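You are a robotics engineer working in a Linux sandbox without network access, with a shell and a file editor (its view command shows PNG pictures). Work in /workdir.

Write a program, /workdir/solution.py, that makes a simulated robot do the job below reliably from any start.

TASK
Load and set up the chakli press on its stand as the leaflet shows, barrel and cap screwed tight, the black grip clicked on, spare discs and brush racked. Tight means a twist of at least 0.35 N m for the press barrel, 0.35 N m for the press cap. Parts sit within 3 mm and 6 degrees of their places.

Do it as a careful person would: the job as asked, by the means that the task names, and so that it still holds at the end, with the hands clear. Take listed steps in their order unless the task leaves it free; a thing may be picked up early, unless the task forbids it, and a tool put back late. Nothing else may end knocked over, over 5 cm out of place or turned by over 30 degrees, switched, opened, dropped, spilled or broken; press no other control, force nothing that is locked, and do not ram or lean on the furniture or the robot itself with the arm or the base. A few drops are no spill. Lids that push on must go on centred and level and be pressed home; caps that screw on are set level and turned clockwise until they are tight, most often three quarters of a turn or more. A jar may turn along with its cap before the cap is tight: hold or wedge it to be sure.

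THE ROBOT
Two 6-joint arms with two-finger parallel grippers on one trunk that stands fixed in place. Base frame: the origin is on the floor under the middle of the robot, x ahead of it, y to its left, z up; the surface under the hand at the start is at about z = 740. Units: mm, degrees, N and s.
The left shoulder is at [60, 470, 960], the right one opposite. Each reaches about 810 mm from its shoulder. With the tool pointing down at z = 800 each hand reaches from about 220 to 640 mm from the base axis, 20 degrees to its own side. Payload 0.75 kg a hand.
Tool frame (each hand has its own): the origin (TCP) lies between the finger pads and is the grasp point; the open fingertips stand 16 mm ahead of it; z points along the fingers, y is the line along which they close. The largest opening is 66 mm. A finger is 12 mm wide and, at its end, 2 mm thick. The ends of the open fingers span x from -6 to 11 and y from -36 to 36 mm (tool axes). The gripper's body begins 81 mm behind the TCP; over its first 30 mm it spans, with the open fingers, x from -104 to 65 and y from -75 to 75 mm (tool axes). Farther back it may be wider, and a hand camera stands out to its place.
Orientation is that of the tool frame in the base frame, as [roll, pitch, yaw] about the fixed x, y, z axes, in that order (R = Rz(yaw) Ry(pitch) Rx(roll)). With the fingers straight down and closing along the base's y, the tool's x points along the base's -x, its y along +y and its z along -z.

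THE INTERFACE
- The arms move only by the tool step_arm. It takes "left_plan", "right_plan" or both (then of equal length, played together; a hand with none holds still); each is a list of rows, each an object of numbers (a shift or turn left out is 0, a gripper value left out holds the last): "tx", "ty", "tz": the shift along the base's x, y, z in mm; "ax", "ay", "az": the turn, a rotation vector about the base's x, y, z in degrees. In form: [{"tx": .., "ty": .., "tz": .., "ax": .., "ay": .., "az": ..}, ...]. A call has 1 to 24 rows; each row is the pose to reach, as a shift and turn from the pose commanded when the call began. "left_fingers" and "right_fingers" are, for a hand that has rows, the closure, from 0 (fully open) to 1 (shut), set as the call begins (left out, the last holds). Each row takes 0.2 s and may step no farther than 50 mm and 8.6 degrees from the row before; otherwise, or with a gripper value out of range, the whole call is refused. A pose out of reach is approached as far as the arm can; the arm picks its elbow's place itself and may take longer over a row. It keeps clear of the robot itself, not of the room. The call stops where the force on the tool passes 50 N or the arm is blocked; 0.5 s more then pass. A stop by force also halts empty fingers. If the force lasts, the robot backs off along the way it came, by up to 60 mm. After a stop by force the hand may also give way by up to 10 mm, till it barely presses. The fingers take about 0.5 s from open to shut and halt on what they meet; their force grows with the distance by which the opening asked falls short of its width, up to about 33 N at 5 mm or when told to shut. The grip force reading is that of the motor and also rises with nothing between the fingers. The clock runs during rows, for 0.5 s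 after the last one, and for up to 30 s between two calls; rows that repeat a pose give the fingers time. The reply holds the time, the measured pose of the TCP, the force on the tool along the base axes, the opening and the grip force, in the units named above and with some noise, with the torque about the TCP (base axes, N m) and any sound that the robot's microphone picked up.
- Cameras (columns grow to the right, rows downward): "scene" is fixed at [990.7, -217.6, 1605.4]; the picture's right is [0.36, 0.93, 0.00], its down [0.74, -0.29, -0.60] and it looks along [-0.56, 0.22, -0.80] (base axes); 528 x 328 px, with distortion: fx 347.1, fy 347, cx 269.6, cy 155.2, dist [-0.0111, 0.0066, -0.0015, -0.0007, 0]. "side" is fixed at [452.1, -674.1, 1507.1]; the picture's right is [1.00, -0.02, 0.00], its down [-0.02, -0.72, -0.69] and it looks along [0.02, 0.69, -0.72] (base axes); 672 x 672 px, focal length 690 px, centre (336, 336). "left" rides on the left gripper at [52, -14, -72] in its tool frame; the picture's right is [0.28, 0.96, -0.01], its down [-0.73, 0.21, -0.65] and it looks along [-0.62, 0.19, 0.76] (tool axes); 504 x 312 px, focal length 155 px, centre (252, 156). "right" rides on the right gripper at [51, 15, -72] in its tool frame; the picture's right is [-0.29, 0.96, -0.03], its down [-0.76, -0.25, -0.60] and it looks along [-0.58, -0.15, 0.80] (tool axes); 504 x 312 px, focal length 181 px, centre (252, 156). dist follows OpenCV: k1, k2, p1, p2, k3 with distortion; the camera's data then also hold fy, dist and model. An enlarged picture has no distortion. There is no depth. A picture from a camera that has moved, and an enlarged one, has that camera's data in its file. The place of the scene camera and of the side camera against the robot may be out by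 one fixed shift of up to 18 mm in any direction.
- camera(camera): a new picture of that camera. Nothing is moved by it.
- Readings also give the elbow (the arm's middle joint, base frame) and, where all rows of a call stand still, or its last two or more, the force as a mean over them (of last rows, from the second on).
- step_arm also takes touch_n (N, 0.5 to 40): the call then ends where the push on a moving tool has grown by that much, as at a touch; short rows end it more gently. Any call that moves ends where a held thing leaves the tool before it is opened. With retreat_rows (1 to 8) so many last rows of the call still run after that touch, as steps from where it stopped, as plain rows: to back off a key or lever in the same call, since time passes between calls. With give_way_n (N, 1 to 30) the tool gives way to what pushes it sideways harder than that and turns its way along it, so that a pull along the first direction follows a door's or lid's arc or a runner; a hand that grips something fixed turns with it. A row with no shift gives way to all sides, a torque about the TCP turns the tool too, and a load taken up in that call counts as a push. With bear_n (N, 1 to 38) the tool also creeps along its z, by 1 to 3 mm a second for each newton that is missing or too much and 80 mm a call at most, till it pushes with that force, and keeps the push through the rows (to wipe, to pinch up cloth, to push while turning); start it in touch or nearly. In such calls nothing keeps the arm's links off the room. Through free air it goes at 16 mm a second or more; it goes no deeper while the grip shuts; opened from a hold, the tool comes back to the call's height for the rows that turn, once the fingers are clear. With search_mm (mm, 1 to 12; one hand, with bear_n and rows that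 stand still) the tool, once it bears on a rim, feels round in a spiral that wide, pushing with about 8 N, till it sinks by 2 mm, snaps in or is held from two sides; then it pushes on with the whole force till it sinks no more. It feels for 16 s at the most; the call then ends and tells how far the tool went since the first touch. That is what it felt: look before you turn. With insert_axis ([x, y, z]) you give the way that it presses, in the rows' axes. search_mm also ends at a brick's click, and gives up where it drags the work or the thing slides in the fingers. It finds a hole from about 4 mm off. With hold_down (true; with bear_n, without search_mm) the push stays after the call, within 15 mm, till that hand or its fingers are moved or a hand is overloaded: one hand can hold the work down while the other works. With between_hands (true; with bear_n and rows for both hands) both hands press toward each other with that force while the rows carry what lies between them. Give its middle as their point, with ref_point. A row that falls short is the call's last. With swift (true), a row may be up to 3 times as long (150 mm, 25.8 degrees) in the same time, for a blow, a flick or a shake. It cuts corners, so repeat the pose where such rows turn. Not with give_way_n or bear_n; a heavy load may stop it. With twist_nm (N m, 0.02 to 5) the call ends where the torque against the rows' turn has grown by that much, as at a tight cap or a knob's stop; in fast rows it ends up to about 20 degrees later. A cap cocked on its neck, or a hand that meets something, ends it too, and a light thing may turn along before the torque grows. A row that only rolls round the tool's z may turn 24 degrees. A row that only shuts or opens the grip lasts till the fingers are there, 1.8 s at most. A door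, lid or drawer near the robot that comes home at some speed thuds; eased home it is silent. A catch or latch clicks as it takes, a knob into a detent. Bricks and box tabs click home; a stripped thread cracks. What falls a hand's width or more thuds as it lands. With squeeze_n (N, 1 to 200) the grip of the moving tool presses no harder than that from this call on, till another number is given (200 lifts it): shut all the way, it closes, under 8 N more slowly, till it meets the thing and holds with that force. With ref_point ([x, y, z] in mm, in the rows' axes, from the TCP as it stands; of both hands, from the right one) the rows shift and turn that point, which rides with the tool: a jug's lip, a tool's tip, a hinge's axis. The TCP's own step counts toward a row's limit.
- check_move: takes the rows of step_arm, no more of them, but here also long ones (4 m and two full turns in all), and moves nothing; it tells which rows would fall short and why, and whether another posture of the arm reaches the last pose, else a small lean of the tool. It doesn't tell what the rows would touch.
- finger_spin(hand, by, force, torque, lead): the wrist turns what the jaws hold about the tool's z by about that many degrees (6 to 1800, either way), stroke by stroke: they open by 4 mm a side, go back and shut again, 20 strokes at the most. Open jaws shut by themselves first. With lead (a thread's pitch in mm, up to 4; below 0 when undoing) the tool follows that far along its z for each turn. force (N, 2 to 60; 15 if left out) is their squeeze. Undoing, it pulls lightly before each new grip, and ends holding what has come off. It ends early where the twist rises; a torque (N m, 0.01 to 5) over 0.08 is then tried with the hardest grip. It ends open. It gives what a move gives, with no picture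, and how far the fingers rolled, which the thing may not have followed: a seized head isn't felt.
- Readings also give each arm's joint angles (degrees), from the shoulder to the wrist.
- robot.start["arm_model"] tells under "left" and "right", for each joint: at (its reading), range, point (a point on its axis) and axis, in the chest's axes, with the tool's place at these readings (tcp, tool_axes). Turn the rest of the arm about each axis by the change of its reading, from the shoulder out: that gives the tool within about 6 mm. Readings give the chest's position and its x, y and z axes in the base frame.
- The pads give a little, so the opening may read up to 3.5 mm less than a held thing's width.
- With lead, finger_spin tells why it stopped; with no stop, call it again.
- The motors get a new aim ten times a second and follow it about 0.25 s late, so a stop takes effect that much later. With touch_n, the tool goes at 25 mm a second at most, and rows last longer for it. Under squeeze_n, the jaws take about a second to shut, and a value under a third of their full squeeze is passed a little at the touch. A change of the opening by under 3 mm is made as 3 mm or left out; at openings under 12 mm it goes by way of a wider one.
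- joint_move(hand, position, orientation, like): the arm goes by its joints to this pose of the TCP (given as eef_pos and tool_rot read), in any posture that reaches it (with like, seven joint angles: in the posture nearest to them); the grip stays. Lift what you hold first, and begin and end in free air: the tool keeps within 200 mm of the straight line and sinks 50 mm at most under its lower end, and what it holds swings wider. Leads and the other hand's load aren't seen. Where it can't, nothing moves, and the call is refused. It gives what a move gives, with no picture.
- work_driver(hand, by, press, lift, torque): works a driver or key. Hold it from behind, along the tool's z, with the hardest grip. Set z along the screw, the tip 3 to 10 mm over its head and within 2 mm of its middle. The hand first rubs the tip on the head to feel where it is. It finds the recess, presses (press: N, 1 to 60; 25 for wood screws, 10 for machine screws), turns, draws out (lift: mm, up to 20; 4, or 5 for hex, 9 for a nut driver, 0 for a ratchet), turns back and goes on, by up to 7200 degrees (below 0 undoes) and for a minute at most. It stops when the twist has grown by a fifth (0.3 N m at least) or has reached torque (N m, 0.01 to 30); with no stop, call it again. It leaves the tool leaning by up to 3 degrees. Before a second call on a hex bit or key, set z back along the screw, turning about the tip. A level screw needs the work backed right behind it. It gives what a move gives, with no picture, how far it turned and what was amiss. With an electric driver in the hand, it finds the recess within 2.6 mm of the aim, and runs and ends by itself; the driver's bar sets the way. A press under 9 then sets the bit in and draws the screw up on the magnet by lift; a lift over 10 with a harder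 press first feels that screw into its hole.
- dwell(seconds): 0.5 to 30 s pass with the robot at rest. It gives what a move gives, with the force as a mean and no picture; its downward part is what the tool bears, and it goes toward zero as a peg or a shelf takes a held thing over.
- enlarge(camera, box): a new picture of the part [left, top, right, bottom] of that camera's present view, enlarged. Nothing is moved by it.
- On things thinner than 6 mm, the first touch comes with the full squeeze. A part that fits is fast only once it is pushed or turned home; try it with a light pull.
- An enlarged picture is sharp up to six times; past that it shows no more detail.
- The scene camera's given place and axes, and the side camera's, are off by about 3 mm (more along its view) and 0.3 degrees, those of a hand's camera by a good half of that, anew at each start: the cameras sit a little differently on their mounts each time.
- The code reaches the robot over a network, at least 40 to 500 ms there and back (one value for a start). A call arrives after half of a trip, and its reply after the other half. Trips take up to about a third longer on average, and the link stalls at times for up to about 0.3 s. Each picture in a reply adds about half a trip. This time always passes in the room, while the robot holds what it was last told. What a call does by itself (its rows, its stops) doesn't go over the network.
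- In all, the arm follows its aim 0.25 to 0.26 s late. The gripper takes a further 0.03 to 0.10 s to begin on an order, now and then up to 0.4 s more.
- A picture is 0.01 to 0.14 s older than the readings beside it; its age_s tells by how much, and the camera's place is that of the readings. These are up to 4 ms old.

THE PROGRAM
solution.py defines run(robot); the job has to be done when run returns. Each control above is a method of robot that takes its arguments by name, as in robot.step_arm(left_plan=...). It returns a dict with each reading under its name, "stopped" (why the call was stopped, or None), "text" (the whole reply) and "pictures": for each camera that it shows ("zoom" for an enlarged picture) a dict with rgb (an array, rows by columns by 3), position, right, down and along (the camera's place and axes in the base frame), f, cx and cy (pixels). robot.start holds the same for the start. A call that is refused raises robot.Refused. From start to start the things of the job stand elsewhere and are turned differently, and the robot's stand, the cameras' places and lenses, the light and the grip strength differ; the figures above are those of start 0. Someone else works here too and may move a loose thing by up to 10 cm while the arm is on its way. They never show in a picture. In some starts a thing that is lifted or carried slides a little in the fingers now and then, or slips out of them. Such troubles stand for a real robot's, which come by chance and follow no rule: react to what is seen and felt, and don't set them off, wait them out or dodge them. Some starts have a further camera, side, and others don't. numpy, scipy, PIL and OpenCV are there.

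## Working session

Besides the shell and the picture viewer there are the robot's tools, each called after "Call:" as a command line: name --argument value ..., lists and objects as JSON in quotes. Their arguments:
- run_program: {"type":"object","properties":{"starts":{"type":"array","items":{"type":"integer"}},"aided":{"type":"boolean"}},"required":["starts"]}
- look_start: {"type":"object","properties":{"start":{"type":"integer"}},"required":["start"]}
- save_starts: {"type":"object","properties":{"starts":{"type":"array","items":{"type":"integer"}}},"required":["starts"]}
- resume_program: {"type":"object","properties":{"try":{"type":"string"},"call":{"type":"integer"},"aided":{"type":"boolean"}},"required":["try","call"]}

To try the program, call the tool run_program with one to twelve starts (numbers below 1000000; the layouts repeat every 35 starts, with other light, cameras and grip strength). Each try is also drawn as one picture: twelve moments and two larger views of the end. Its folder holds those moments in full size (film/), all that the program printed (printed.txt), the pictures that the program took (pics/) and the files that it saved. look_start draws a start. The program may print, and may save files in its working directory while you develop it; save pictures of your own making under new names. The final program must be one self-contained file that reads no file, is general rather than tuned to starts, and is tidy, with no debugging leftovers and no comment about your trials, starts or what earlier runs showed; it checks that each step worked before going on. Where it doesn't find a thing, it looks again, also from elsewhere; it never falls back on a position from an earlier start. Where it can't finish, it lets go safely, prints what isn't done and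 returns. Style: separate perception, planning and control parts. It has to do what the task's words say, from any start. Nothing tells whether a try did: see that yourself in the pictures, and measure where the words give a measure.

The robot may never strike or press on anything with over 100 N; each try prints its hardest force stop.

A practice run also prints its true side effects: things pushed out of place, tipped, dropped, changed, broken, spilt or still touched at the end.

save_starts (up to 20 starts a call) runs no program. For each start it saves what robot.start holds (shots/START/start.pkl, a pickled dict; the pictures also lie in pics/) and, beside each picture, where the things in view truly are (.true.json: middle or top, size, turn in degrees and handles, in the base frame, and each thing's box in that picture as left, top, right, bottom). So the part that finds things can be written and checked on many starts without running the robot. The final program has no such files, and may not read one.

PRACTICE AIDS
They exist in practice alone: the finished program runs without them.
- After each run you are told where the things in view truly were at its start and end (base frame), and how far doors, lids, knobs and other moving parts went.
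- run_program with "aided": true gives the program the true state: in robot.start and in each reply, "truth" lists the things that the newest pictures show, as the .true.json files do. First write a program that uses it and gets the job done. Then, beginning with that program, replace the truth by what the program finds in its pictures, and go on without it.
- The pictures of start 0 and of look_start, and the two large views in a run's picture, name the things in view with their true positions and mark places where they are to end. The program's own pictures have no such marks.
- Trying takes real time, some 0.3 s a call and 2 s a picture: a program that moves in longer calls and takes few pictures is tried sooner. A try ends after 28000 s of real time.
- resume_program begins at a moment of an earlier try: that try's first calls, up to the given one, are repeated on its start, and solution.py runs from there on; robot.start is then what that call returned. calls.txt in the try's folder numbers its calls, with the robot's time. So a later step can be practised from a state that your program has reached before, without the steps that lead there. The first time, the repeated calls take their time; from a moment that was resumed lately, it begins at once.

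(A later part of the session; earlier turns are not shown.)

Call:
run_program --starts '[39,11,102,98,95,93,88,71,29,30,31,34]' --aided true

```text
start 39: the program ran to its end; ended at 1874 s after 838 calls; force stops 0; side effects: none; picture: runs/035_start39/film.png
truly, at the start (base frame, mm): press stand middle [505.0, -22.0, 772.0], turned 87.0 degrees; steel press disc middle [422.0, -311.0, 783.0], turned 88.0 degrees; steel press disc middle [451.0, -312.0, 783.0], turned 88.0 degrees; steel press disc middle [480.0, -313.0, 783.0], turned 88.0 degrees; steel press disc middle [509.0, -314.0, 783.0], turned 88.0 degrees; steel press disc middle [537.0, -316.0, 783.0], turned 88.0 degrees; steel press disc middle [566.0, -317.0, 783.0], turned 88.0 degrees; six sided press ring middle [521.0, 173.0, 770.0], turned 18.0 degrees; brass star disc middle [385.0, -220.0, 771.0], turned -110.0 degrees; dough roll middle [586.0, 341.0, 789.0], turned -60.0 degrees; press plunger middle [595.0, 268.0, 803.0], turned 28.0 degrees; steel wing grip middle [341.0, 281.0, 772.0], turned -77.0 degrees; blue disc brush middle [551.0, -249.0, 802.0], turned -115.0 degrees; press barrel middle [523.0, 360.0, 786.0], turned 83.0 degrees; press cap middle [442.0, 208.0, 775.0], turned -128.0 degrees; black palm grip middle [457.0, -214.0, 774.0], turned -139.0 degrees
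truly, at the end (base frame, mm): press stand middle [355.0, -37.0, 772.0], turned 78.0 degrees; steel press disc middle [298.0, -93.0, 783.0], turned 168.0 degrees; steel press disc middle [303.0, -67.0, 783.0], turned 168.0 degrees; steel press disc middle [309.0, -41.0, 783.0], turned 168.0 degrees; steel press disc middle [314.0, -15.0, 783.0], turned 168.0 degrees; steel press disc middle [319.0, 12.0, 783.0], turned 168.0 degrees; steel press disc middle [324.0, 38.0, 783.0], turned 168.0 degrees; six sided press ring middle [383.0, -43.0, 777.0], turned 77.0 degrees; brass star disc middle [382.0, -43.0, 775.0], turned -113.0 degrees; dough roll middle [382.0, -44.0, 804.0], turned -131.0 degrees; press plunger middle [382.0, -44.0, 874.0], turned -16.0 degrees; steel wing grip middle [383.0, -44.0, 846.0], turned 78.0 degrees; blue disc brush middle [420.0, 27.0, 816.0], turned -138.0 degrees; press barrel middle [383.0, -43.0, 818.0], turned 89.0 degrees; press cap middle [383.0, -43.0, 862.0], turned -24.0 degrees; black palm grip middle [382.0, -44.0, 916.0], turned -103.0 degrees

start 11: the program ran to its end; ended at 1441 s after 818 calls; force stops 0; side effects: none; picture: runs/035_start11/film.png
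truly, at the start (base frame, mm): press stand middle [460.0, -78.0, 772.0], turned -95.0 degrees; steel press disc middle [350.0, -385.0, 783.0], turned 88.0 degrees; steel press disc middle [379.0, -385.0, 783.0], turned 88.0 degrees; steel press disc middle [408.0, -386.0, 783.0], turned 88.0 degrees; steel press disc middle [437.0, -387.0, 783.0], turned 88.0 degrees; steel press disc middle [466.0, -388.0, 783.0], turned 88.0 degrees; steel press disc middle [496.0, -389.0, 783.0], turned 88.0 degrees; six sided press ring middle [502.0, 93.0, 770.0], turned -89.0 degrees; brass star disc middle [317.0, -290.0, 771.0], turned -80.0 degrees; dough roll middle [283.0, 75.0, 790.0], turned 146.0 degrees; press plunger middle [417.0, 198.0, 804.0], turned 27.0 degrees; steel wing grip middle [338.0, 190.0, 772.0], turned -97.0 degrees; blue disc brush middle [486.0, -320.0, 803.0], turned 172.0 degrees; press barrel middle [560.0, 283.0, 787.0], turned 8.0 degrees; press cap middle [428.0, 115.0, 775.0], turned -133.0 degrees; black palm grip middle [396.0, -284.0, 775.0], turned -105.0 degrees
truly, at the end (base frame, mm): press stand middle [352.0, -54.0, 772.0], turned -92.0 degrees; steel press disc middle [398.0, 13.0, 783.0], turned 179.0 degrees; steel press disc middle [399.0, -14.0, 783.0], turned 179.0 degrees; steel press disc middle [396.0, -41.0, 783.0], turned 178.0 degrees; steel press disc middle [396.0, -68.0, 783.0], turned 178.0 degrees; steel press disc middle [395.0, -95.0, 783.0], turned 178.0 degrees; steel press disc middle [394.0, -123.0, 783.0], turned 178.0 degrees; six sided press ring middle [323.0, -53.0, 777.0], turned -33.0 degrees; brass star disc middle [322.0, -52.0, 775.0], turned -74.0 degrees; dough roll middle [321.0, -52.0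, 805.0], turned 134.0 degrees; press plunger middle [322.0, -53.0, 876.0], turned -37.0 degrees; steel wing grip middle [323.0, -54.0, 847.0], turned 88.0 degrees; blue disc brush middle [299.0, -130.0, 816.0], turned -150.0 degrees; press barrel middle [323.0, -53.0, 819.0], turned 131.0 degrees; press cap middle [323.0, -53.0, 864.0], turned -67.0 degrees; black palm grip middle [322.0, -53.0, 918.0], turned -80.0 degrees

start 102: the program ran to its end; ended at 1443 s after 826 calls; force stops 0; side effects: none; picture: runs/035_start102/film.png
truly, at the start (base frame, mm): press stand middle [455.0, 1.0, 760.0], turned -97.0 degrees; steel press disc middle [319.0, -315.0, 772.0], turned 79.0 degrees; steel press disc middle [373.0, -326.0, 772.0], turned 87.0 degrees; steel press disc middle [405.0, -327.0, 772.0], turned 87.0 degrees; steel press disc middle [437.0, -329.0, 772.0], turned 87.0 degrees; steel press disc middle [468.0, -330.0, 772.0], turned 87.0 degrees; steel press disc middle [500.0, -331.0, 772.0], turned 87.0 degrees; six sided press ring middle [539.0, 158.0, 757.0], turned -15.0 degrees; brass star disc middle [301.0, -221.0, 759.0], turned -90.0 degrees; dough roll middle [418.0, 318.0, 778.0], turned 36.0 degrees; press plunger middle [432.0, 383.0, 794.0], turned 146.0 degrees; steel wing grip middle [335.0, 271.0, 755.0], turned 56.0 degrees; blue disc brush middle [478.0, -213.0, 794.0], turned 144.0 degrees; press barrel middle [517.0, 341.0, 776.0], turned 7.0 degrees; press cap middle [414.0, 199.0, 762.0], turned 98.0 degrees; black palm grip middle [412.0, -214.0, 763.0], turned -67.0 degrees
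truly, at the end (base frame, mm): press stand middle [354.0, -24.0, 760.0], turned -104.0 degrees; steel press disc middle [420.0, 36.0, 772.0], turned 166.0 degrees; steel press disc middle [410.0, 7.0, 772.0], turned 167.0 degrees; steel press disc middle [404.0, -21.0, 772.0], turned 166.0 degrees; steel press disc middle [397.0, -50.0, 772.0], turned 166.0 degrees; steel press disc middle [392.0, -79.0, 772.0], turned 166.0 degrees; steel press disc middle [383.0, -107.0, 772.0], turned 166.0 degrees; six sided press ring middle [323.0, -17.0, 766.0], turned 15.0 degrees; brass star disc middle [323.0, -18.0, 764.0], turned -79.0 degrees; dough roll middle [324.0, -18.0, 796.0], turned 30.0 degrees; press plunger middle [324.0, -16.0, 873.0], turned 140.0 degrees; steel wing grip middle [323.0, -17.0, 842.0], turned -104.0 degrees; blue disc brush middle [281.0, -94.0, 808.0], turned 172.0 degrees; press barrel middle [323.0, -17.0, 811.0], turned -12.0 degrees; press cap middle [323.0, -17.0, 860.0], turned 15.0 degrees; black palm grip middle [324.0, -16.0, 919.0], turned -51.0 degrees

start 98: the program ran to its end; ended at 820 s after 443 calls; force stops 0; side effects: none; picture: runs/035_start98/film.png
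truly, at the start (base frame, mm): press stand middle [411.0, -86.0, 767.0], turned 55.0 degrees; steel press disc middle [373.0, -373.0, 778.0], turned 89.0 degrees; steel press disc middle [423.0, -384.0, 778.0], turned 92.0 degrees; steel press disc middle [452.0, -383.0, 778.0], turned 92.0 degrees; steel press disc middle [481.0, -382.0, 778.0], turned 92.0 degrees; steel press disc middle [510.0, -381.0, 778.0], turned 92.0 degrees; steel press disc middle [539.0, -380.0, 778.0], turned 92.0 degrees; six sided press ring middle [541.0, 122.0, 765.0], turned 143.0 degrees; brass star disc middle [352.0, -293.0, 766.0], turned 70.0 degrees; dough roll middle [465.0, 193.0, 785.0], turned -87.0 degrees; press plunger middle [357.0, 322.0, 787.0], turned 17.0 degrees; steel wing grip middle [340.0, 184.0, 767.0], turned 96.0 degrees; blue disc brush middle [497.0, -294.0, 797.0], turned -108.0 degrees; press barrel middle [578.0, 322.0, 778.0], turned 62.0 degrees; press cap middle [442.0, 112.0, 770.0], turned 59.0 degrees; black palm grip middle [447.0, -294.0, 769.0], turned -95.0 degrees
truly, at the end (base frame, mm): press stand middle [360.0, -64.0, 767.0], turned 56.0 degrees; steel press disc middle [287.0, -96.0, 778.0], turned 146.0 degrees; steel press disc middle [301.0, -74.0, 778.0], turned 146.0 degrees; steel press disc middle [316.0, -51.0, 778.0], turned 146.0 degrees; steel press disc middle [330.0, -28.0, 778.0], turned 146.0 degrees; steel press disc middle [346.0, -6.0, 778.0], turned 146.0 degrees; steel press disc middle [361.0, 16.0, 778.0], turned 146.0 degrees; six sided press ring middle [384.0, -80.0, 772.0], turned 177.0 degrees; brass star disc middle [380.0, -82.0, 775.0], turned 81.0 degrees; dough roll middle [465.0, 193.0, 785.0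], turned -87.0 degrees; press plunger middle [357.0, 322.0, 787.0], turned 17.0 degrees; steel wing grip middle [340.0, 184.0, 767.0], turned 96.0 degrees; blue disc brush middle [497.0, -294.0, 797.0], turned -108.0 degrees; press barrel middle [578.0, 322.0, 778.0], turned 62.0 degrees; press cap middle [442.0, 112.0, 770.0], turned 59.0 degrees; black palm grip middle [447.0, -294.0, 769.0], turned -95.0 degrees
Stopped, because the fingers did not close on the star disc. Not done: star disc, barrel, dough, plunger, wing grip, cap, black grip, brush.

start 95: the program ran to its end; ended at 2012 s after 1008 calls; force stops 0; side effects: none; picture: runs/035_start95/film.png
truly, at the start (base frame, mm): press stand middle [559.0, -127.0, 756.0], turned -92.0 degrees; steel press disc middle [436.0, -409.0, 767.0], turned 81.0 degrees; steel press disc middle [466.0, -414.0, 767.0], turned 81.0 degrees; steel press disc middle [496.0, -419.0, 767.0], turned 81.0 degrees; steel press disc middle [526.0, -424.0, 767.0], turned 81.0 degrees; steel press disc middle [557.0, -428.0, 767.0], turned 81.0 degrees; steel press disc middle [587.0, -433.0, 767.0], turned 81.0 degrees; six sided press ring middle [608.0, 156.0, 754.0], turned 104.0 degrees; brass star disc middle [414.0, -305.0, 755.0], turned 67.0 degrees; dough roll middle [499.0, 172.0, 774.0], turned 97.0 degrees; press plunger middle [431.0, 280.0, 789.0], turned -67.0 degrees; steel wing grip middle [412.0, 164.0, 756.0], turned 111.0 degrees; blue disc brush middle [582.0, -361.0, 788.0], turned -90.0 degrees; press barrel middle [597.0, 281.0, 772.0], turned 14.0 degrees; press cap middle [524.0, 113.0, 759.0], turned -68.0 degrees; black palm grip middle [392.0, -148.0, 746.0], turned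 146.0 degrees
truly, at the end (base frame, mm): press stand middle [395.0, -98.0, 756.0], turned -102.0 degrees; steel press disc middle [457.0, -38.0, 767.0], turned 168.0 degrees; steel press disc middle [451.0, -65.0, 767.0], turned 168.0 degrees; steel press disc middle [445.0, -93.0, 767.0], turned 168.0 degrees; steel press disc middle [437.0, -121.0, 767.0], turned 168.0 degrees; steel press disc middle [432.0, -149.0, 767.0], turned -12.0 degrees; steel press disc middle [426.0, -177.0, 767.0], turned -12.0 degrees; six sided press ring middle [365.0, -91.0, 761.0], turned 76.0 degrees; brass star disc middle [365.0, -92.0, 759.0], turned 62.0 degrees; dough roll middle [365.0, -91.0, 790.0], turned 23.0 degrees; press plunger middle [365.0, -92.0, 864.0], turned -42.0 degrees; steel wing grip middle [365.0, -90.0, 834.0], turned -103.0 degrees; blue disc brush middle [326.0, -166.0, 802.0], turned -52.0 degrees; press barrel middle [365.0, -91.0, 805.0], turned -71.0 degrees; press cap middle [365.0, -91.0, 852.0], turned 166.0 degrees; black palm grip middle [365.0, -92.0, 908.0], turned 178.0 degrees

start 93: the simulator could not run this start; take another

start 88: the program ran to its end; ended at 1818 s after 949 calls; force stops 0; side effects: none; picture: runs/035_start88/film.png
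truly, at the start (base frame, mm): press stand middle [479.0, 46.0, 771.0], turned 160.0 degrees; steel press disc middle [455.0, -244.0, 782.0], turned 90.0 degrees; steel press disc middle [486.0, -244.0, 782.0], turned 90.0 degrees; steel press disc middle [517.0, -245.0, 782.0], turned 90.0 degrees; steel press disc middle [548.0, -245.0, 782.0], turned 90.0 degrees; steel press disc middle [579.0, -245.0, 782.0], turned 90.0 degrees; steel press disc middle [610.0, -245.0, 782.0], turned 90.0 degrees; six sided press ring middle [582.0, 254.0, 768.0], turned -97.0 degrees; brass star disc middle [411.0, -152.0, 770.0], turned 123.0 degrees; dough roll middle [470.0, 299.0, 788.0], turned -138.0 degrees; press plunger middle [365.0, 411.0, 804.0], turned 107.0 degrees; steel wing grip middle [376.0, 308.0, 769.0], turned 109.0 degrees; blue disc brush middle [588.0, -175.0, 803.0], turned -15.0 degrees; press barrel middle [579.0, 421.0, 786.0], turned 176.0 degrees; press cap middle [479.0, 206.0, 773.0], turned -130.0 degrees; black palm grip middle [514.0, -144.0, 773.0], turned 108.0 degrees
truly, at the end (base frame, mm): press stand middle [427.0, 52.0, 771.0], turned 160.0 degrees; steel press disc middle [479.0, -16.0, 783.0], turned 70.0 degrees; steel press disc middle [451.0, -8.0, 783.0], turned 70.0 degrees; steel press disc middle [424.0, 1.0, 782.0], turned 69.0 degrees; steel press disc middle [397.0, 11.0, 783.0], turned 70.0 degrees; steel press disc middle [369.0, 22.0, 783.0], turned 70.0 degrees; steel press disc middle [342.0, 31.0, 783.0], turned -110.0 degrees; six sided press ring middle [437.0, 82.0, 776.0], turned 159.0 degrees; brass star disc middle [437.0, 81.0, 774.0], turned 45.0 degrees; dough roll middle [437.0, 82.0, 805.0],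 turned -130.0 degrees; press plunger middle [437.0, 82.0, 881.0], turned 121.0 degrees; steel wing grip middle [437.0, 82.0, 851.0], turned 160.0 degrees; blue disc brush middle [367.0, 131.0, 818.0], turned 48.0 degrees; press barrel middle [437.0, 82.0, 821.0], turned -70.0 degrees; press cap middle [437.0, 82.0, 869.0], turned 117.0 degrees; black palm grip middle [437.0, 82.0, 926.0], turned 170.0 degrees

start 71: the program ran to its end; ended at 1774 s after 848 calls; force stops 0; side effects: none; picture: runs/035_start71/film.png
truly, at the start (base frame, mm): press stand middle [453.0, -44.0, 768.0], turned 162.0 degrees; steel press disc middle [354.0, -343.0, 780.0], turned 87.0 degrees; steel press disc middle [385.0, -344.0, 780.0], turned 87.0 degrees; steel press disc middle [416.0, -346.0, 780.0], turned 87.0 degrees; steel press disc middle [448.0, -348.0, 780.0], turned 87.0 degrees; steel press disc middle [479.0, -350.0, 780.0], turned 87.0 degrees; steel press disc middle [510.0, -352.0, 780.0], turned 87.0 degrees; six sided press ring middle [510.0, 106.0, 762.0], turned 100.0 degrees; brass star disc middle [324.0, -244.0, 768.0], turned 89.0 degrees; dough roll middle [460.0, 347.0, 787.0], turned 76.0 degrees; press plunger middle [492.0, 221.0, 803.0], turned -145.0 degrees; steel wing grip middle [355.0, 243.0, 768.0], turned -77.0 degrees; blue disc brush middle [500.0, -255.0, 801.0], turned -51.0 degrees; press barrel middle [568.0, 298.0, 785.0], turned 152.0 degrees; press cap middle [453.0, 152.0, 772.0], turned 167.0 degrees; black palm grip middle [398.0, -222.0, 771.0], turned -18.0 degrees
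truly, at the end (base frame, mm): press stand middle [376.0, -61.0, 768.0], turned 167.0 degrees; steel press disc middle [436.0, -125.0, 780.0], turned 77.0 degrees; steel press disc middle [408.0, -118.0, 780.0], turned 77.0 degrees; steel press disc middle [379.0, -112.0, 780.0], turned 77.0 degrees; steel press disc middle [351.0, -106.0, 780.0], turned 77.0 degrees; steel press disc middle [322.0, -99.0, 780.0], turned 77.0 degrees; steel press disc middle [294.0, -92.0, 780.0], turned 77.0 degrees; six sided press ring middle [383.0, -31.0, 774.0], turned 45.0 degrees; brass star disc middle [382.0, -31.0, 772.0], turned 101.0 degrees; dough roll middle [384.0, -32.0, 803.0], turned -8.0 degrees; press plunger middle [384.0, -32.0, 879.0], turned 160.0 degrees; steel wing grip middle [384.0, -32.0, 849.0], turned 167.0 degrees; blue disc brush middle [308.0, 10.0, 816.0], turned -114.0 degrees; press barrel middle [383.0, -31.0, 819.0], turned 111.0 degrees; press cap middle [383.0, -31.0, 866.0], turned -125.0 degrees; black palm grip middle [384.0, -32.0, 924.0], turned -51.0 degrees

start 29: the program ran to its end; ended at 1622 s after 803 calls; force stops 0; side effects: none; picture: runs/035_start29/film.png
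truly, at the start (base frame, mm): press stand middle [404.0, 16.0, 766.0], turned 32.0 degrees; steel press disc middle [368.0, -339.0, 777.0], turned 79.0 degrees; steel press disc middle [395.0, -345.0, 777.0], turned 78.0 degrees; steel press disc middle [423.0, -351.0, 777.0], turned 78.0 degrees; steel press disc middle [451.0, -357.0, 777.0], turned 78.0 degrees; steel press disc middle [479.0, -363.0, 777.0], turned 78.0 degrees; steel press disc middle [507.0, -368.0, 777.0], turned 78.0 degrees; six sided press ring middle [546.0, 175.0, 764.0], turned -47.0 degrees; brass star disc middle [352.0, -247.0, 765.0], turned -95.0 degrees; dough roll middle [511.0, 360.0, 783.0], turned 85.0 degrees; press plunger middle [564.0, 256.0, 797.0], turned 77.0 degrees; steel wing grip middle [392.0, 273.0, 766.0], turned -122.0 degrees; blue disc brush middle [516.0, -256.0, 796.0], turned 31.0 degrees; press barrel middle [445.0, 382.0, 778.0], turned 80.0 degrees; press cap middle [458.0, 188.0, 769.0], turned 2.0 degrees; black palm grip middle [407.0, -259.0, 768.0], turned 47.0 degrees
truly, at the end (base frame, mm): press stand middle [392.0, -29.0, 766.0], turned 26.0 degrees; steel press disc middle [313.0, -18.0, 777.0], turned 116.0 degrees; steel press disc middle [337.0, -7.0, 777.0], turned 115.0 degrees; steel press disc middle [361.0, 5.0, 777.0], turned 116.0 degrees; steel press disc middle [385.0, 16.0, 777.0], turned 115.0 degrees; steel press disc middle [409.0, 27.0, 777.0], turned 115.0 degrees; steel press disc middle [432.0, 40.0, 777.0], turned 115.0 degrees; six sided press ring middle [404.0, -54.0, 771.0], turned -96.0 degrees; brass star disc middle [403.0, -53.0, 769.0], turned -35.0 degrees; dough roll middle [403.0, -55.0, 798.0], turned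 -89.0 degrees; press plunger middle [404.0, -54.0, 867.0], turned 10.0 degrees; steel wing grip middle [404.0, -55.0, 839.0], turned 26.0 degrees; blue disc brush middle [481.0, -40.0, 809.0], turned 166.0 degrees; press barrel middle [404.0, -54.0, 812.0], turned 122.0 degrees; press cap middle [404.0, -54.0, 855.0], turned 81.0 degrees; black palm grip middle [404.0, -54.0, 908.0], turned 13.0 degrees

start 30: the program ran to its end; ended at 1518 s after 906 calls; force stops 0; side effects: none; picture: runs/035_start30/film.png
truly, at the start (base frame, mm): press stand middle [420.0, 96.0, 763.0], turned -137.0 degrees; steel press disc middle [389.0, -230.0, 773.0], turned 86.0 degrees; steel press disc middle [417.0, -232.0, 773.0], turned 86.0 degrees; steel press disc middle [445.0, -234.0, 773.0], turned 86.0 degrees; steel press disc middle [473.0, -236.0, 773.0], turned 86.0 degrees; steel press disc middle [500.0, -238.0, 773.0], turned 86.0 degrees; steel press disc middle [528.0, -240.0, 773.0], turned 86.0 degrees; six sided press ring middle [520.0, 267.0, 761.0], turned -40.0 degrees; brass star disc middle [355.0, -145.0, 762.0], turned -87.0 degrees; dough roll middle [566.0, 482.0, 768.0], turned -178.0 degrees; press plunger middle [474.0, 440.0, 794.0], turned -48.0 degrees; steel wing grip middle [345.0, 353.0, 763.0], turned 115.0 degrees; blue disc brush middle [508.0, -132.0, 792.0], turned -66.0 degrees; press barrel middle [518.0, 371.0, 777.0], turned 109.0 degrees; press cap middle [422.0, 257.0, 766.0], turned -171.0 degrees; black palm grip middle [444.0, -118.0, 765.0], turned 116.0 degrees
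truly, at the end (base frame, mm): press stand middle [363.0, 41.0, 763.0], turned -138.0 degrees; steel press disc middle [439.0, 53.0, 773.0], turned 132.0 degrees; steel press disc middle [420.0, 36.0, 774.0], turned 132.0 degrees; steel press disc middle [401.0, 17.0, 774.0], turned 132.0 degrees; steel press disc middle [382.0, 0.0, 774.0], turned 132.0 degrees; steel press disc middle [362.0, -17.0, 773.0], turned 132.0 degrees; steel press disc middle [343.0, -35.0, 773.0], turned 132.0 degrees; six sided press ring middle [344.0, 61.0, 767.0], turned -19.0 degrees; brass star disc middle [344.0, 62.0, 766.0], turned 112.0 degrees; dough roll middle [346.0, 60.0, 794.0], turned 76.0 degrees; press plunger middle [344.0, 61.0, 862.0], turned -112.0 degrees; steel wing grip middle [344.0, 62.0, 835.0], turned 42.0 degrees; blue disc brush middle [276.0, 27.0, 805.0], turned -94.0 degrees; press barrel middle [344.0, 61.0, 808.0], turned -4.0 degrees; press cap middle [344.0, 61.0, 850.0], turned 94.0 degrees; black palm grip middle [344.0, 61.0, 902.0], turned 163.0 degrees

start 31: the program ran to its end; ended at 1579 s after 802 calls; force stops 0; side effects: none; picture: runs/035_start31/film.png
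truly, at the start (base frame, mm): press stand middle [424.0, -123.0, 762.0], turned -2.0 degrees; steel press disc middle [348.0, -374.0, 774.0], turned 87.0 degrees; steel press disc middle [379.0, -375.0, 774.0], turned 87.0 degrees; steel press disc middle [410.0, -377.0, 774.0], turned 87.0 degrees; steel press disc middle [442.0, -378.0, 774.0], turned 87.0 degrees; steel press disc middle [473.0, -380.0, 774.0], turned 88.0 degrees; steel press disc middle [504.0, -382.0, 774.0], turned 87.0 degrees; six sided press ring middle [516.0, 102.0, 759.0], turned -133.0 degrees; brass star disc middle [312.0, -281.0, 761.0], turned -87.0 degrees; dough roll middle [309.0, 71.0, 780.0], turned -135.0 degrees; press plunger middle [399.0, 271.0, 795.0], turned -149.0 degrees; steel wing grip middle [329.0, 185.0, 760.0], turned -97.0 degrees; blue disc brush middle [493.0, -285.0, 795.0], turned -134.0 degrees; press barrel middle [514.0, 275.0, 777.0], turned -14.0 degrees; press cap middle [423.0, 103.0, 764.0], turned 91.0 degrees; black palm grip middle [424.0, -269.0, 765.0], turned -144.0 degrees
truly, at the end (base frame, mm): press stand middle [368.0, -46.0, 762.0], turned -8.0 degrees; steel press disc middle [303.0, 11.0, 774.0], turned 82.0 degrees; steel press disc middle [332.0, 7.0, 774.0], turned 82.0 degrees; steel press disc middle [361.0, 5.0, 774.0], turned 82.0 degrees; steel press disc middle [390.0, 0.0, 774.0], turned 82.0 degrees; steel press disc middle [418.0, -3.0, 774.0], turned 82.0 degrees; steel press disc middle [448.0, -8.0, 774.0], turned 82.0 degrees; six sided press ring middle [364.0, -77.0, 767.0], turned 110.0 degrees; brass star disc middle [364.0, -76.0, 765.0], turned -72.0 degrees; dough roll middle [363.0, -76.0, 797.0],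 turned -135.0 degrees; press plunger middle [364.0, -77.0, 873.0], turned -119.0 degrees; steel wing grip middle [363.0, -76.0, 843.0], turned 172.0 degrees; blue disc brush middle [443.0, -111.0, 809.0], turned -22.0 degrees; press barrel middle [364.0, -77.0, 812.0], turned 142.0 degrees; press cap middle [364.0, -77.0, 860.0], turned -137.0 degrees; black palm grip middle [364.0, -77.0, 918.0], turned -111.0 degrees

start 34: the program ran to its end; ended at 1490 s after 816 calls; force stops 0; side effects: none; picture: runs/035_start34/film.png
truly, at the start (base frame, mm): press stand middle [516.0, 7.0, 772.0], turned -2.0 degrees; steel press disc middle [393.0, -342.0, 784.0], turned 93.0 degrees; steel press disc middle [424.0, -340.0, 784.0], turned 93.0 degrees; steel press disc middle [455.0, -338.0, 784.0], turned 93.0 degrees; steel press disc middle [486.0, -336.0, 784.0], turned 93.0 degrees; steel press disc middle [517.0, -335.0, 784.0], turned 93.0 degrees; steel press disc middle [548.0, -333.0, 784.0], turned 93.0 degrees; six sided press ring middle [574.0, 155.0, 769.0], turned -166.0 degrees; brass star disc middle [350.0, -244.0, 771.0], turned -82.0 degrees; dough roll middle [571.0, 272.0, 790.0], turned -41.0 degrees; press plunger middle [550.0, 331.0, 806.0], turned -65.0 degrees; steel wing grip middle [392.0, 257.0, 771.0], turned 81.0 degrees; blue disc brush middle [510.0, -228.0, 804.0], turned 33.0 degrees; press barrel middle [394.0, 145.0, 788.0], turned 177.0 degrees; press cap middle [488.0, 169.0, 775.0], turned -54.0 degrees; black palm grip middle [418.0, -122.0, 762.0], turned -177.0 degrees
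truly, at the end (base frame, mm): press stand middle [389.0, -12.0, 772.0], turned -6.0 degrees; steel press disc middle [322.0, 42.0, 784.0], turned 84.0 degrees; steel press disc middle [351.0, 40.0, 784.0], turned 84.0 degrees; steel press disc middle [380.0, 38.0, 784.0], turned 84.0 degrees; steel press disc middle [409.0, 35.0, 783.0], turned 84.0 degrees; steel press disc middle [437.0, 30.0, 784.0], turned 84.0 degrees; steel press disc middle [467.0, 28.0, 784.0], turned 84.0 degrees; six sided press ring middle [386.0, -44.0, 777.0], turned 115.0 degrees; brass star disc middle [386.0, -45.0, 775.0], turned -68.0 degrees; dough roll middle [386.0, -43.0, 806.0], turned -135.0 degrees; press plunger middle [386.0, -44.0, 882.0], turned -129.0 degrees; steel wing grip middle [386.0, -45.0, 852.0], turned -4.0 degrees; blue disc brush middle [466.0, -75.0, 819.0], turned 97.0 degrees; press barrel middle [386.0, -44.0, 822.0], turned 108.0 degrees; press cap middle [386.0, -44.0, 869.0], turned -12.0 degrees; black palm grip middle [386.0, -44.0, 927.0], turned -174.0 degrees
```

```bash
cd /workdir; ./rs 035; ls runs 2>/dev/null | tail -15; ls
```

```text
102: d0 d1 d1 d1 d1 d1 d1 rin1 sta0 bar1 dou1 plu0 win1 cap3 bla1 bru1
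11: d1 d2 d1 d1 d1 d1 rin1 sta0 bar1 dou1 plu0 win1 cap3 bla1 bru1
29: d1 d1 d1 d1 d1 d1 rin3 sta0 bar1 dou1 plu0 win1 cap3 bla1 bru1
30: d0 d1 d0 d1 d0 d1 d1 d1 d1 rin1 sta0 bar1 dou0 dou1 plu0 win1 cap3 bla1 bru1
31: d1 d1 d1 d1 d1 d1 rin1 sta0 bar1 dou1 plu0 win1 cap3 bla1 bru1
34: d1 d1 d1 d1 d1 d1 rin1 sta0 bar1 dou1 plu0 win1 cap3 bla1 bru1
39: d1 d1 d1 d1 d1 d1 rin1 sta0 bar1 dou1 plu0 win1 cap3 bla1 bru0 bru1
71: d1 d1 d1 d1 d1 d1 rin1 sta0 bar0 bar1 dou1 plu0! win1 cap3 bla1 bru1
88: d1 d1 d1 d1 d1 d1 rin1 sta0 bar0 bar4! bar1 dou1 plu0 win1 cap3 bla4 bru0 bru1
95: d1 d1 d1 d1 d0 d4! d0 d1 d0 d4 rin5 sta0 bar1 dou1 plu0 win1! cap3 bla1 bru1
98: d1 d1 d1 d1 d1 d1 rin1 sta0! sta0 sta0! sta0 sta0! sta0 sta0! sta0 sta0! sta0 sta0!
031_start67
032_start50
033_start50
034_start50
035_start102
035_start11
035_start29
035_start30
035_start31
035_start34
035_start39
035_start71
035_start88
035_start95
035_start98
build.py
dd.py
dev.py
devhead.py
devtail.py
dn.py
e.py
ed.py
exp
hs.py
lg
lint.py
mont.py
mp.py
mv.py
ovs
ph
pics
pk.py
pl.py
pp
raw.py
rs
runs
shots
solution.py
src
start0
tc.py
th.py
tl.py
tm.py
tr.py
tru.py
tw.py
tx.py
ty.py
tz.py
v
```

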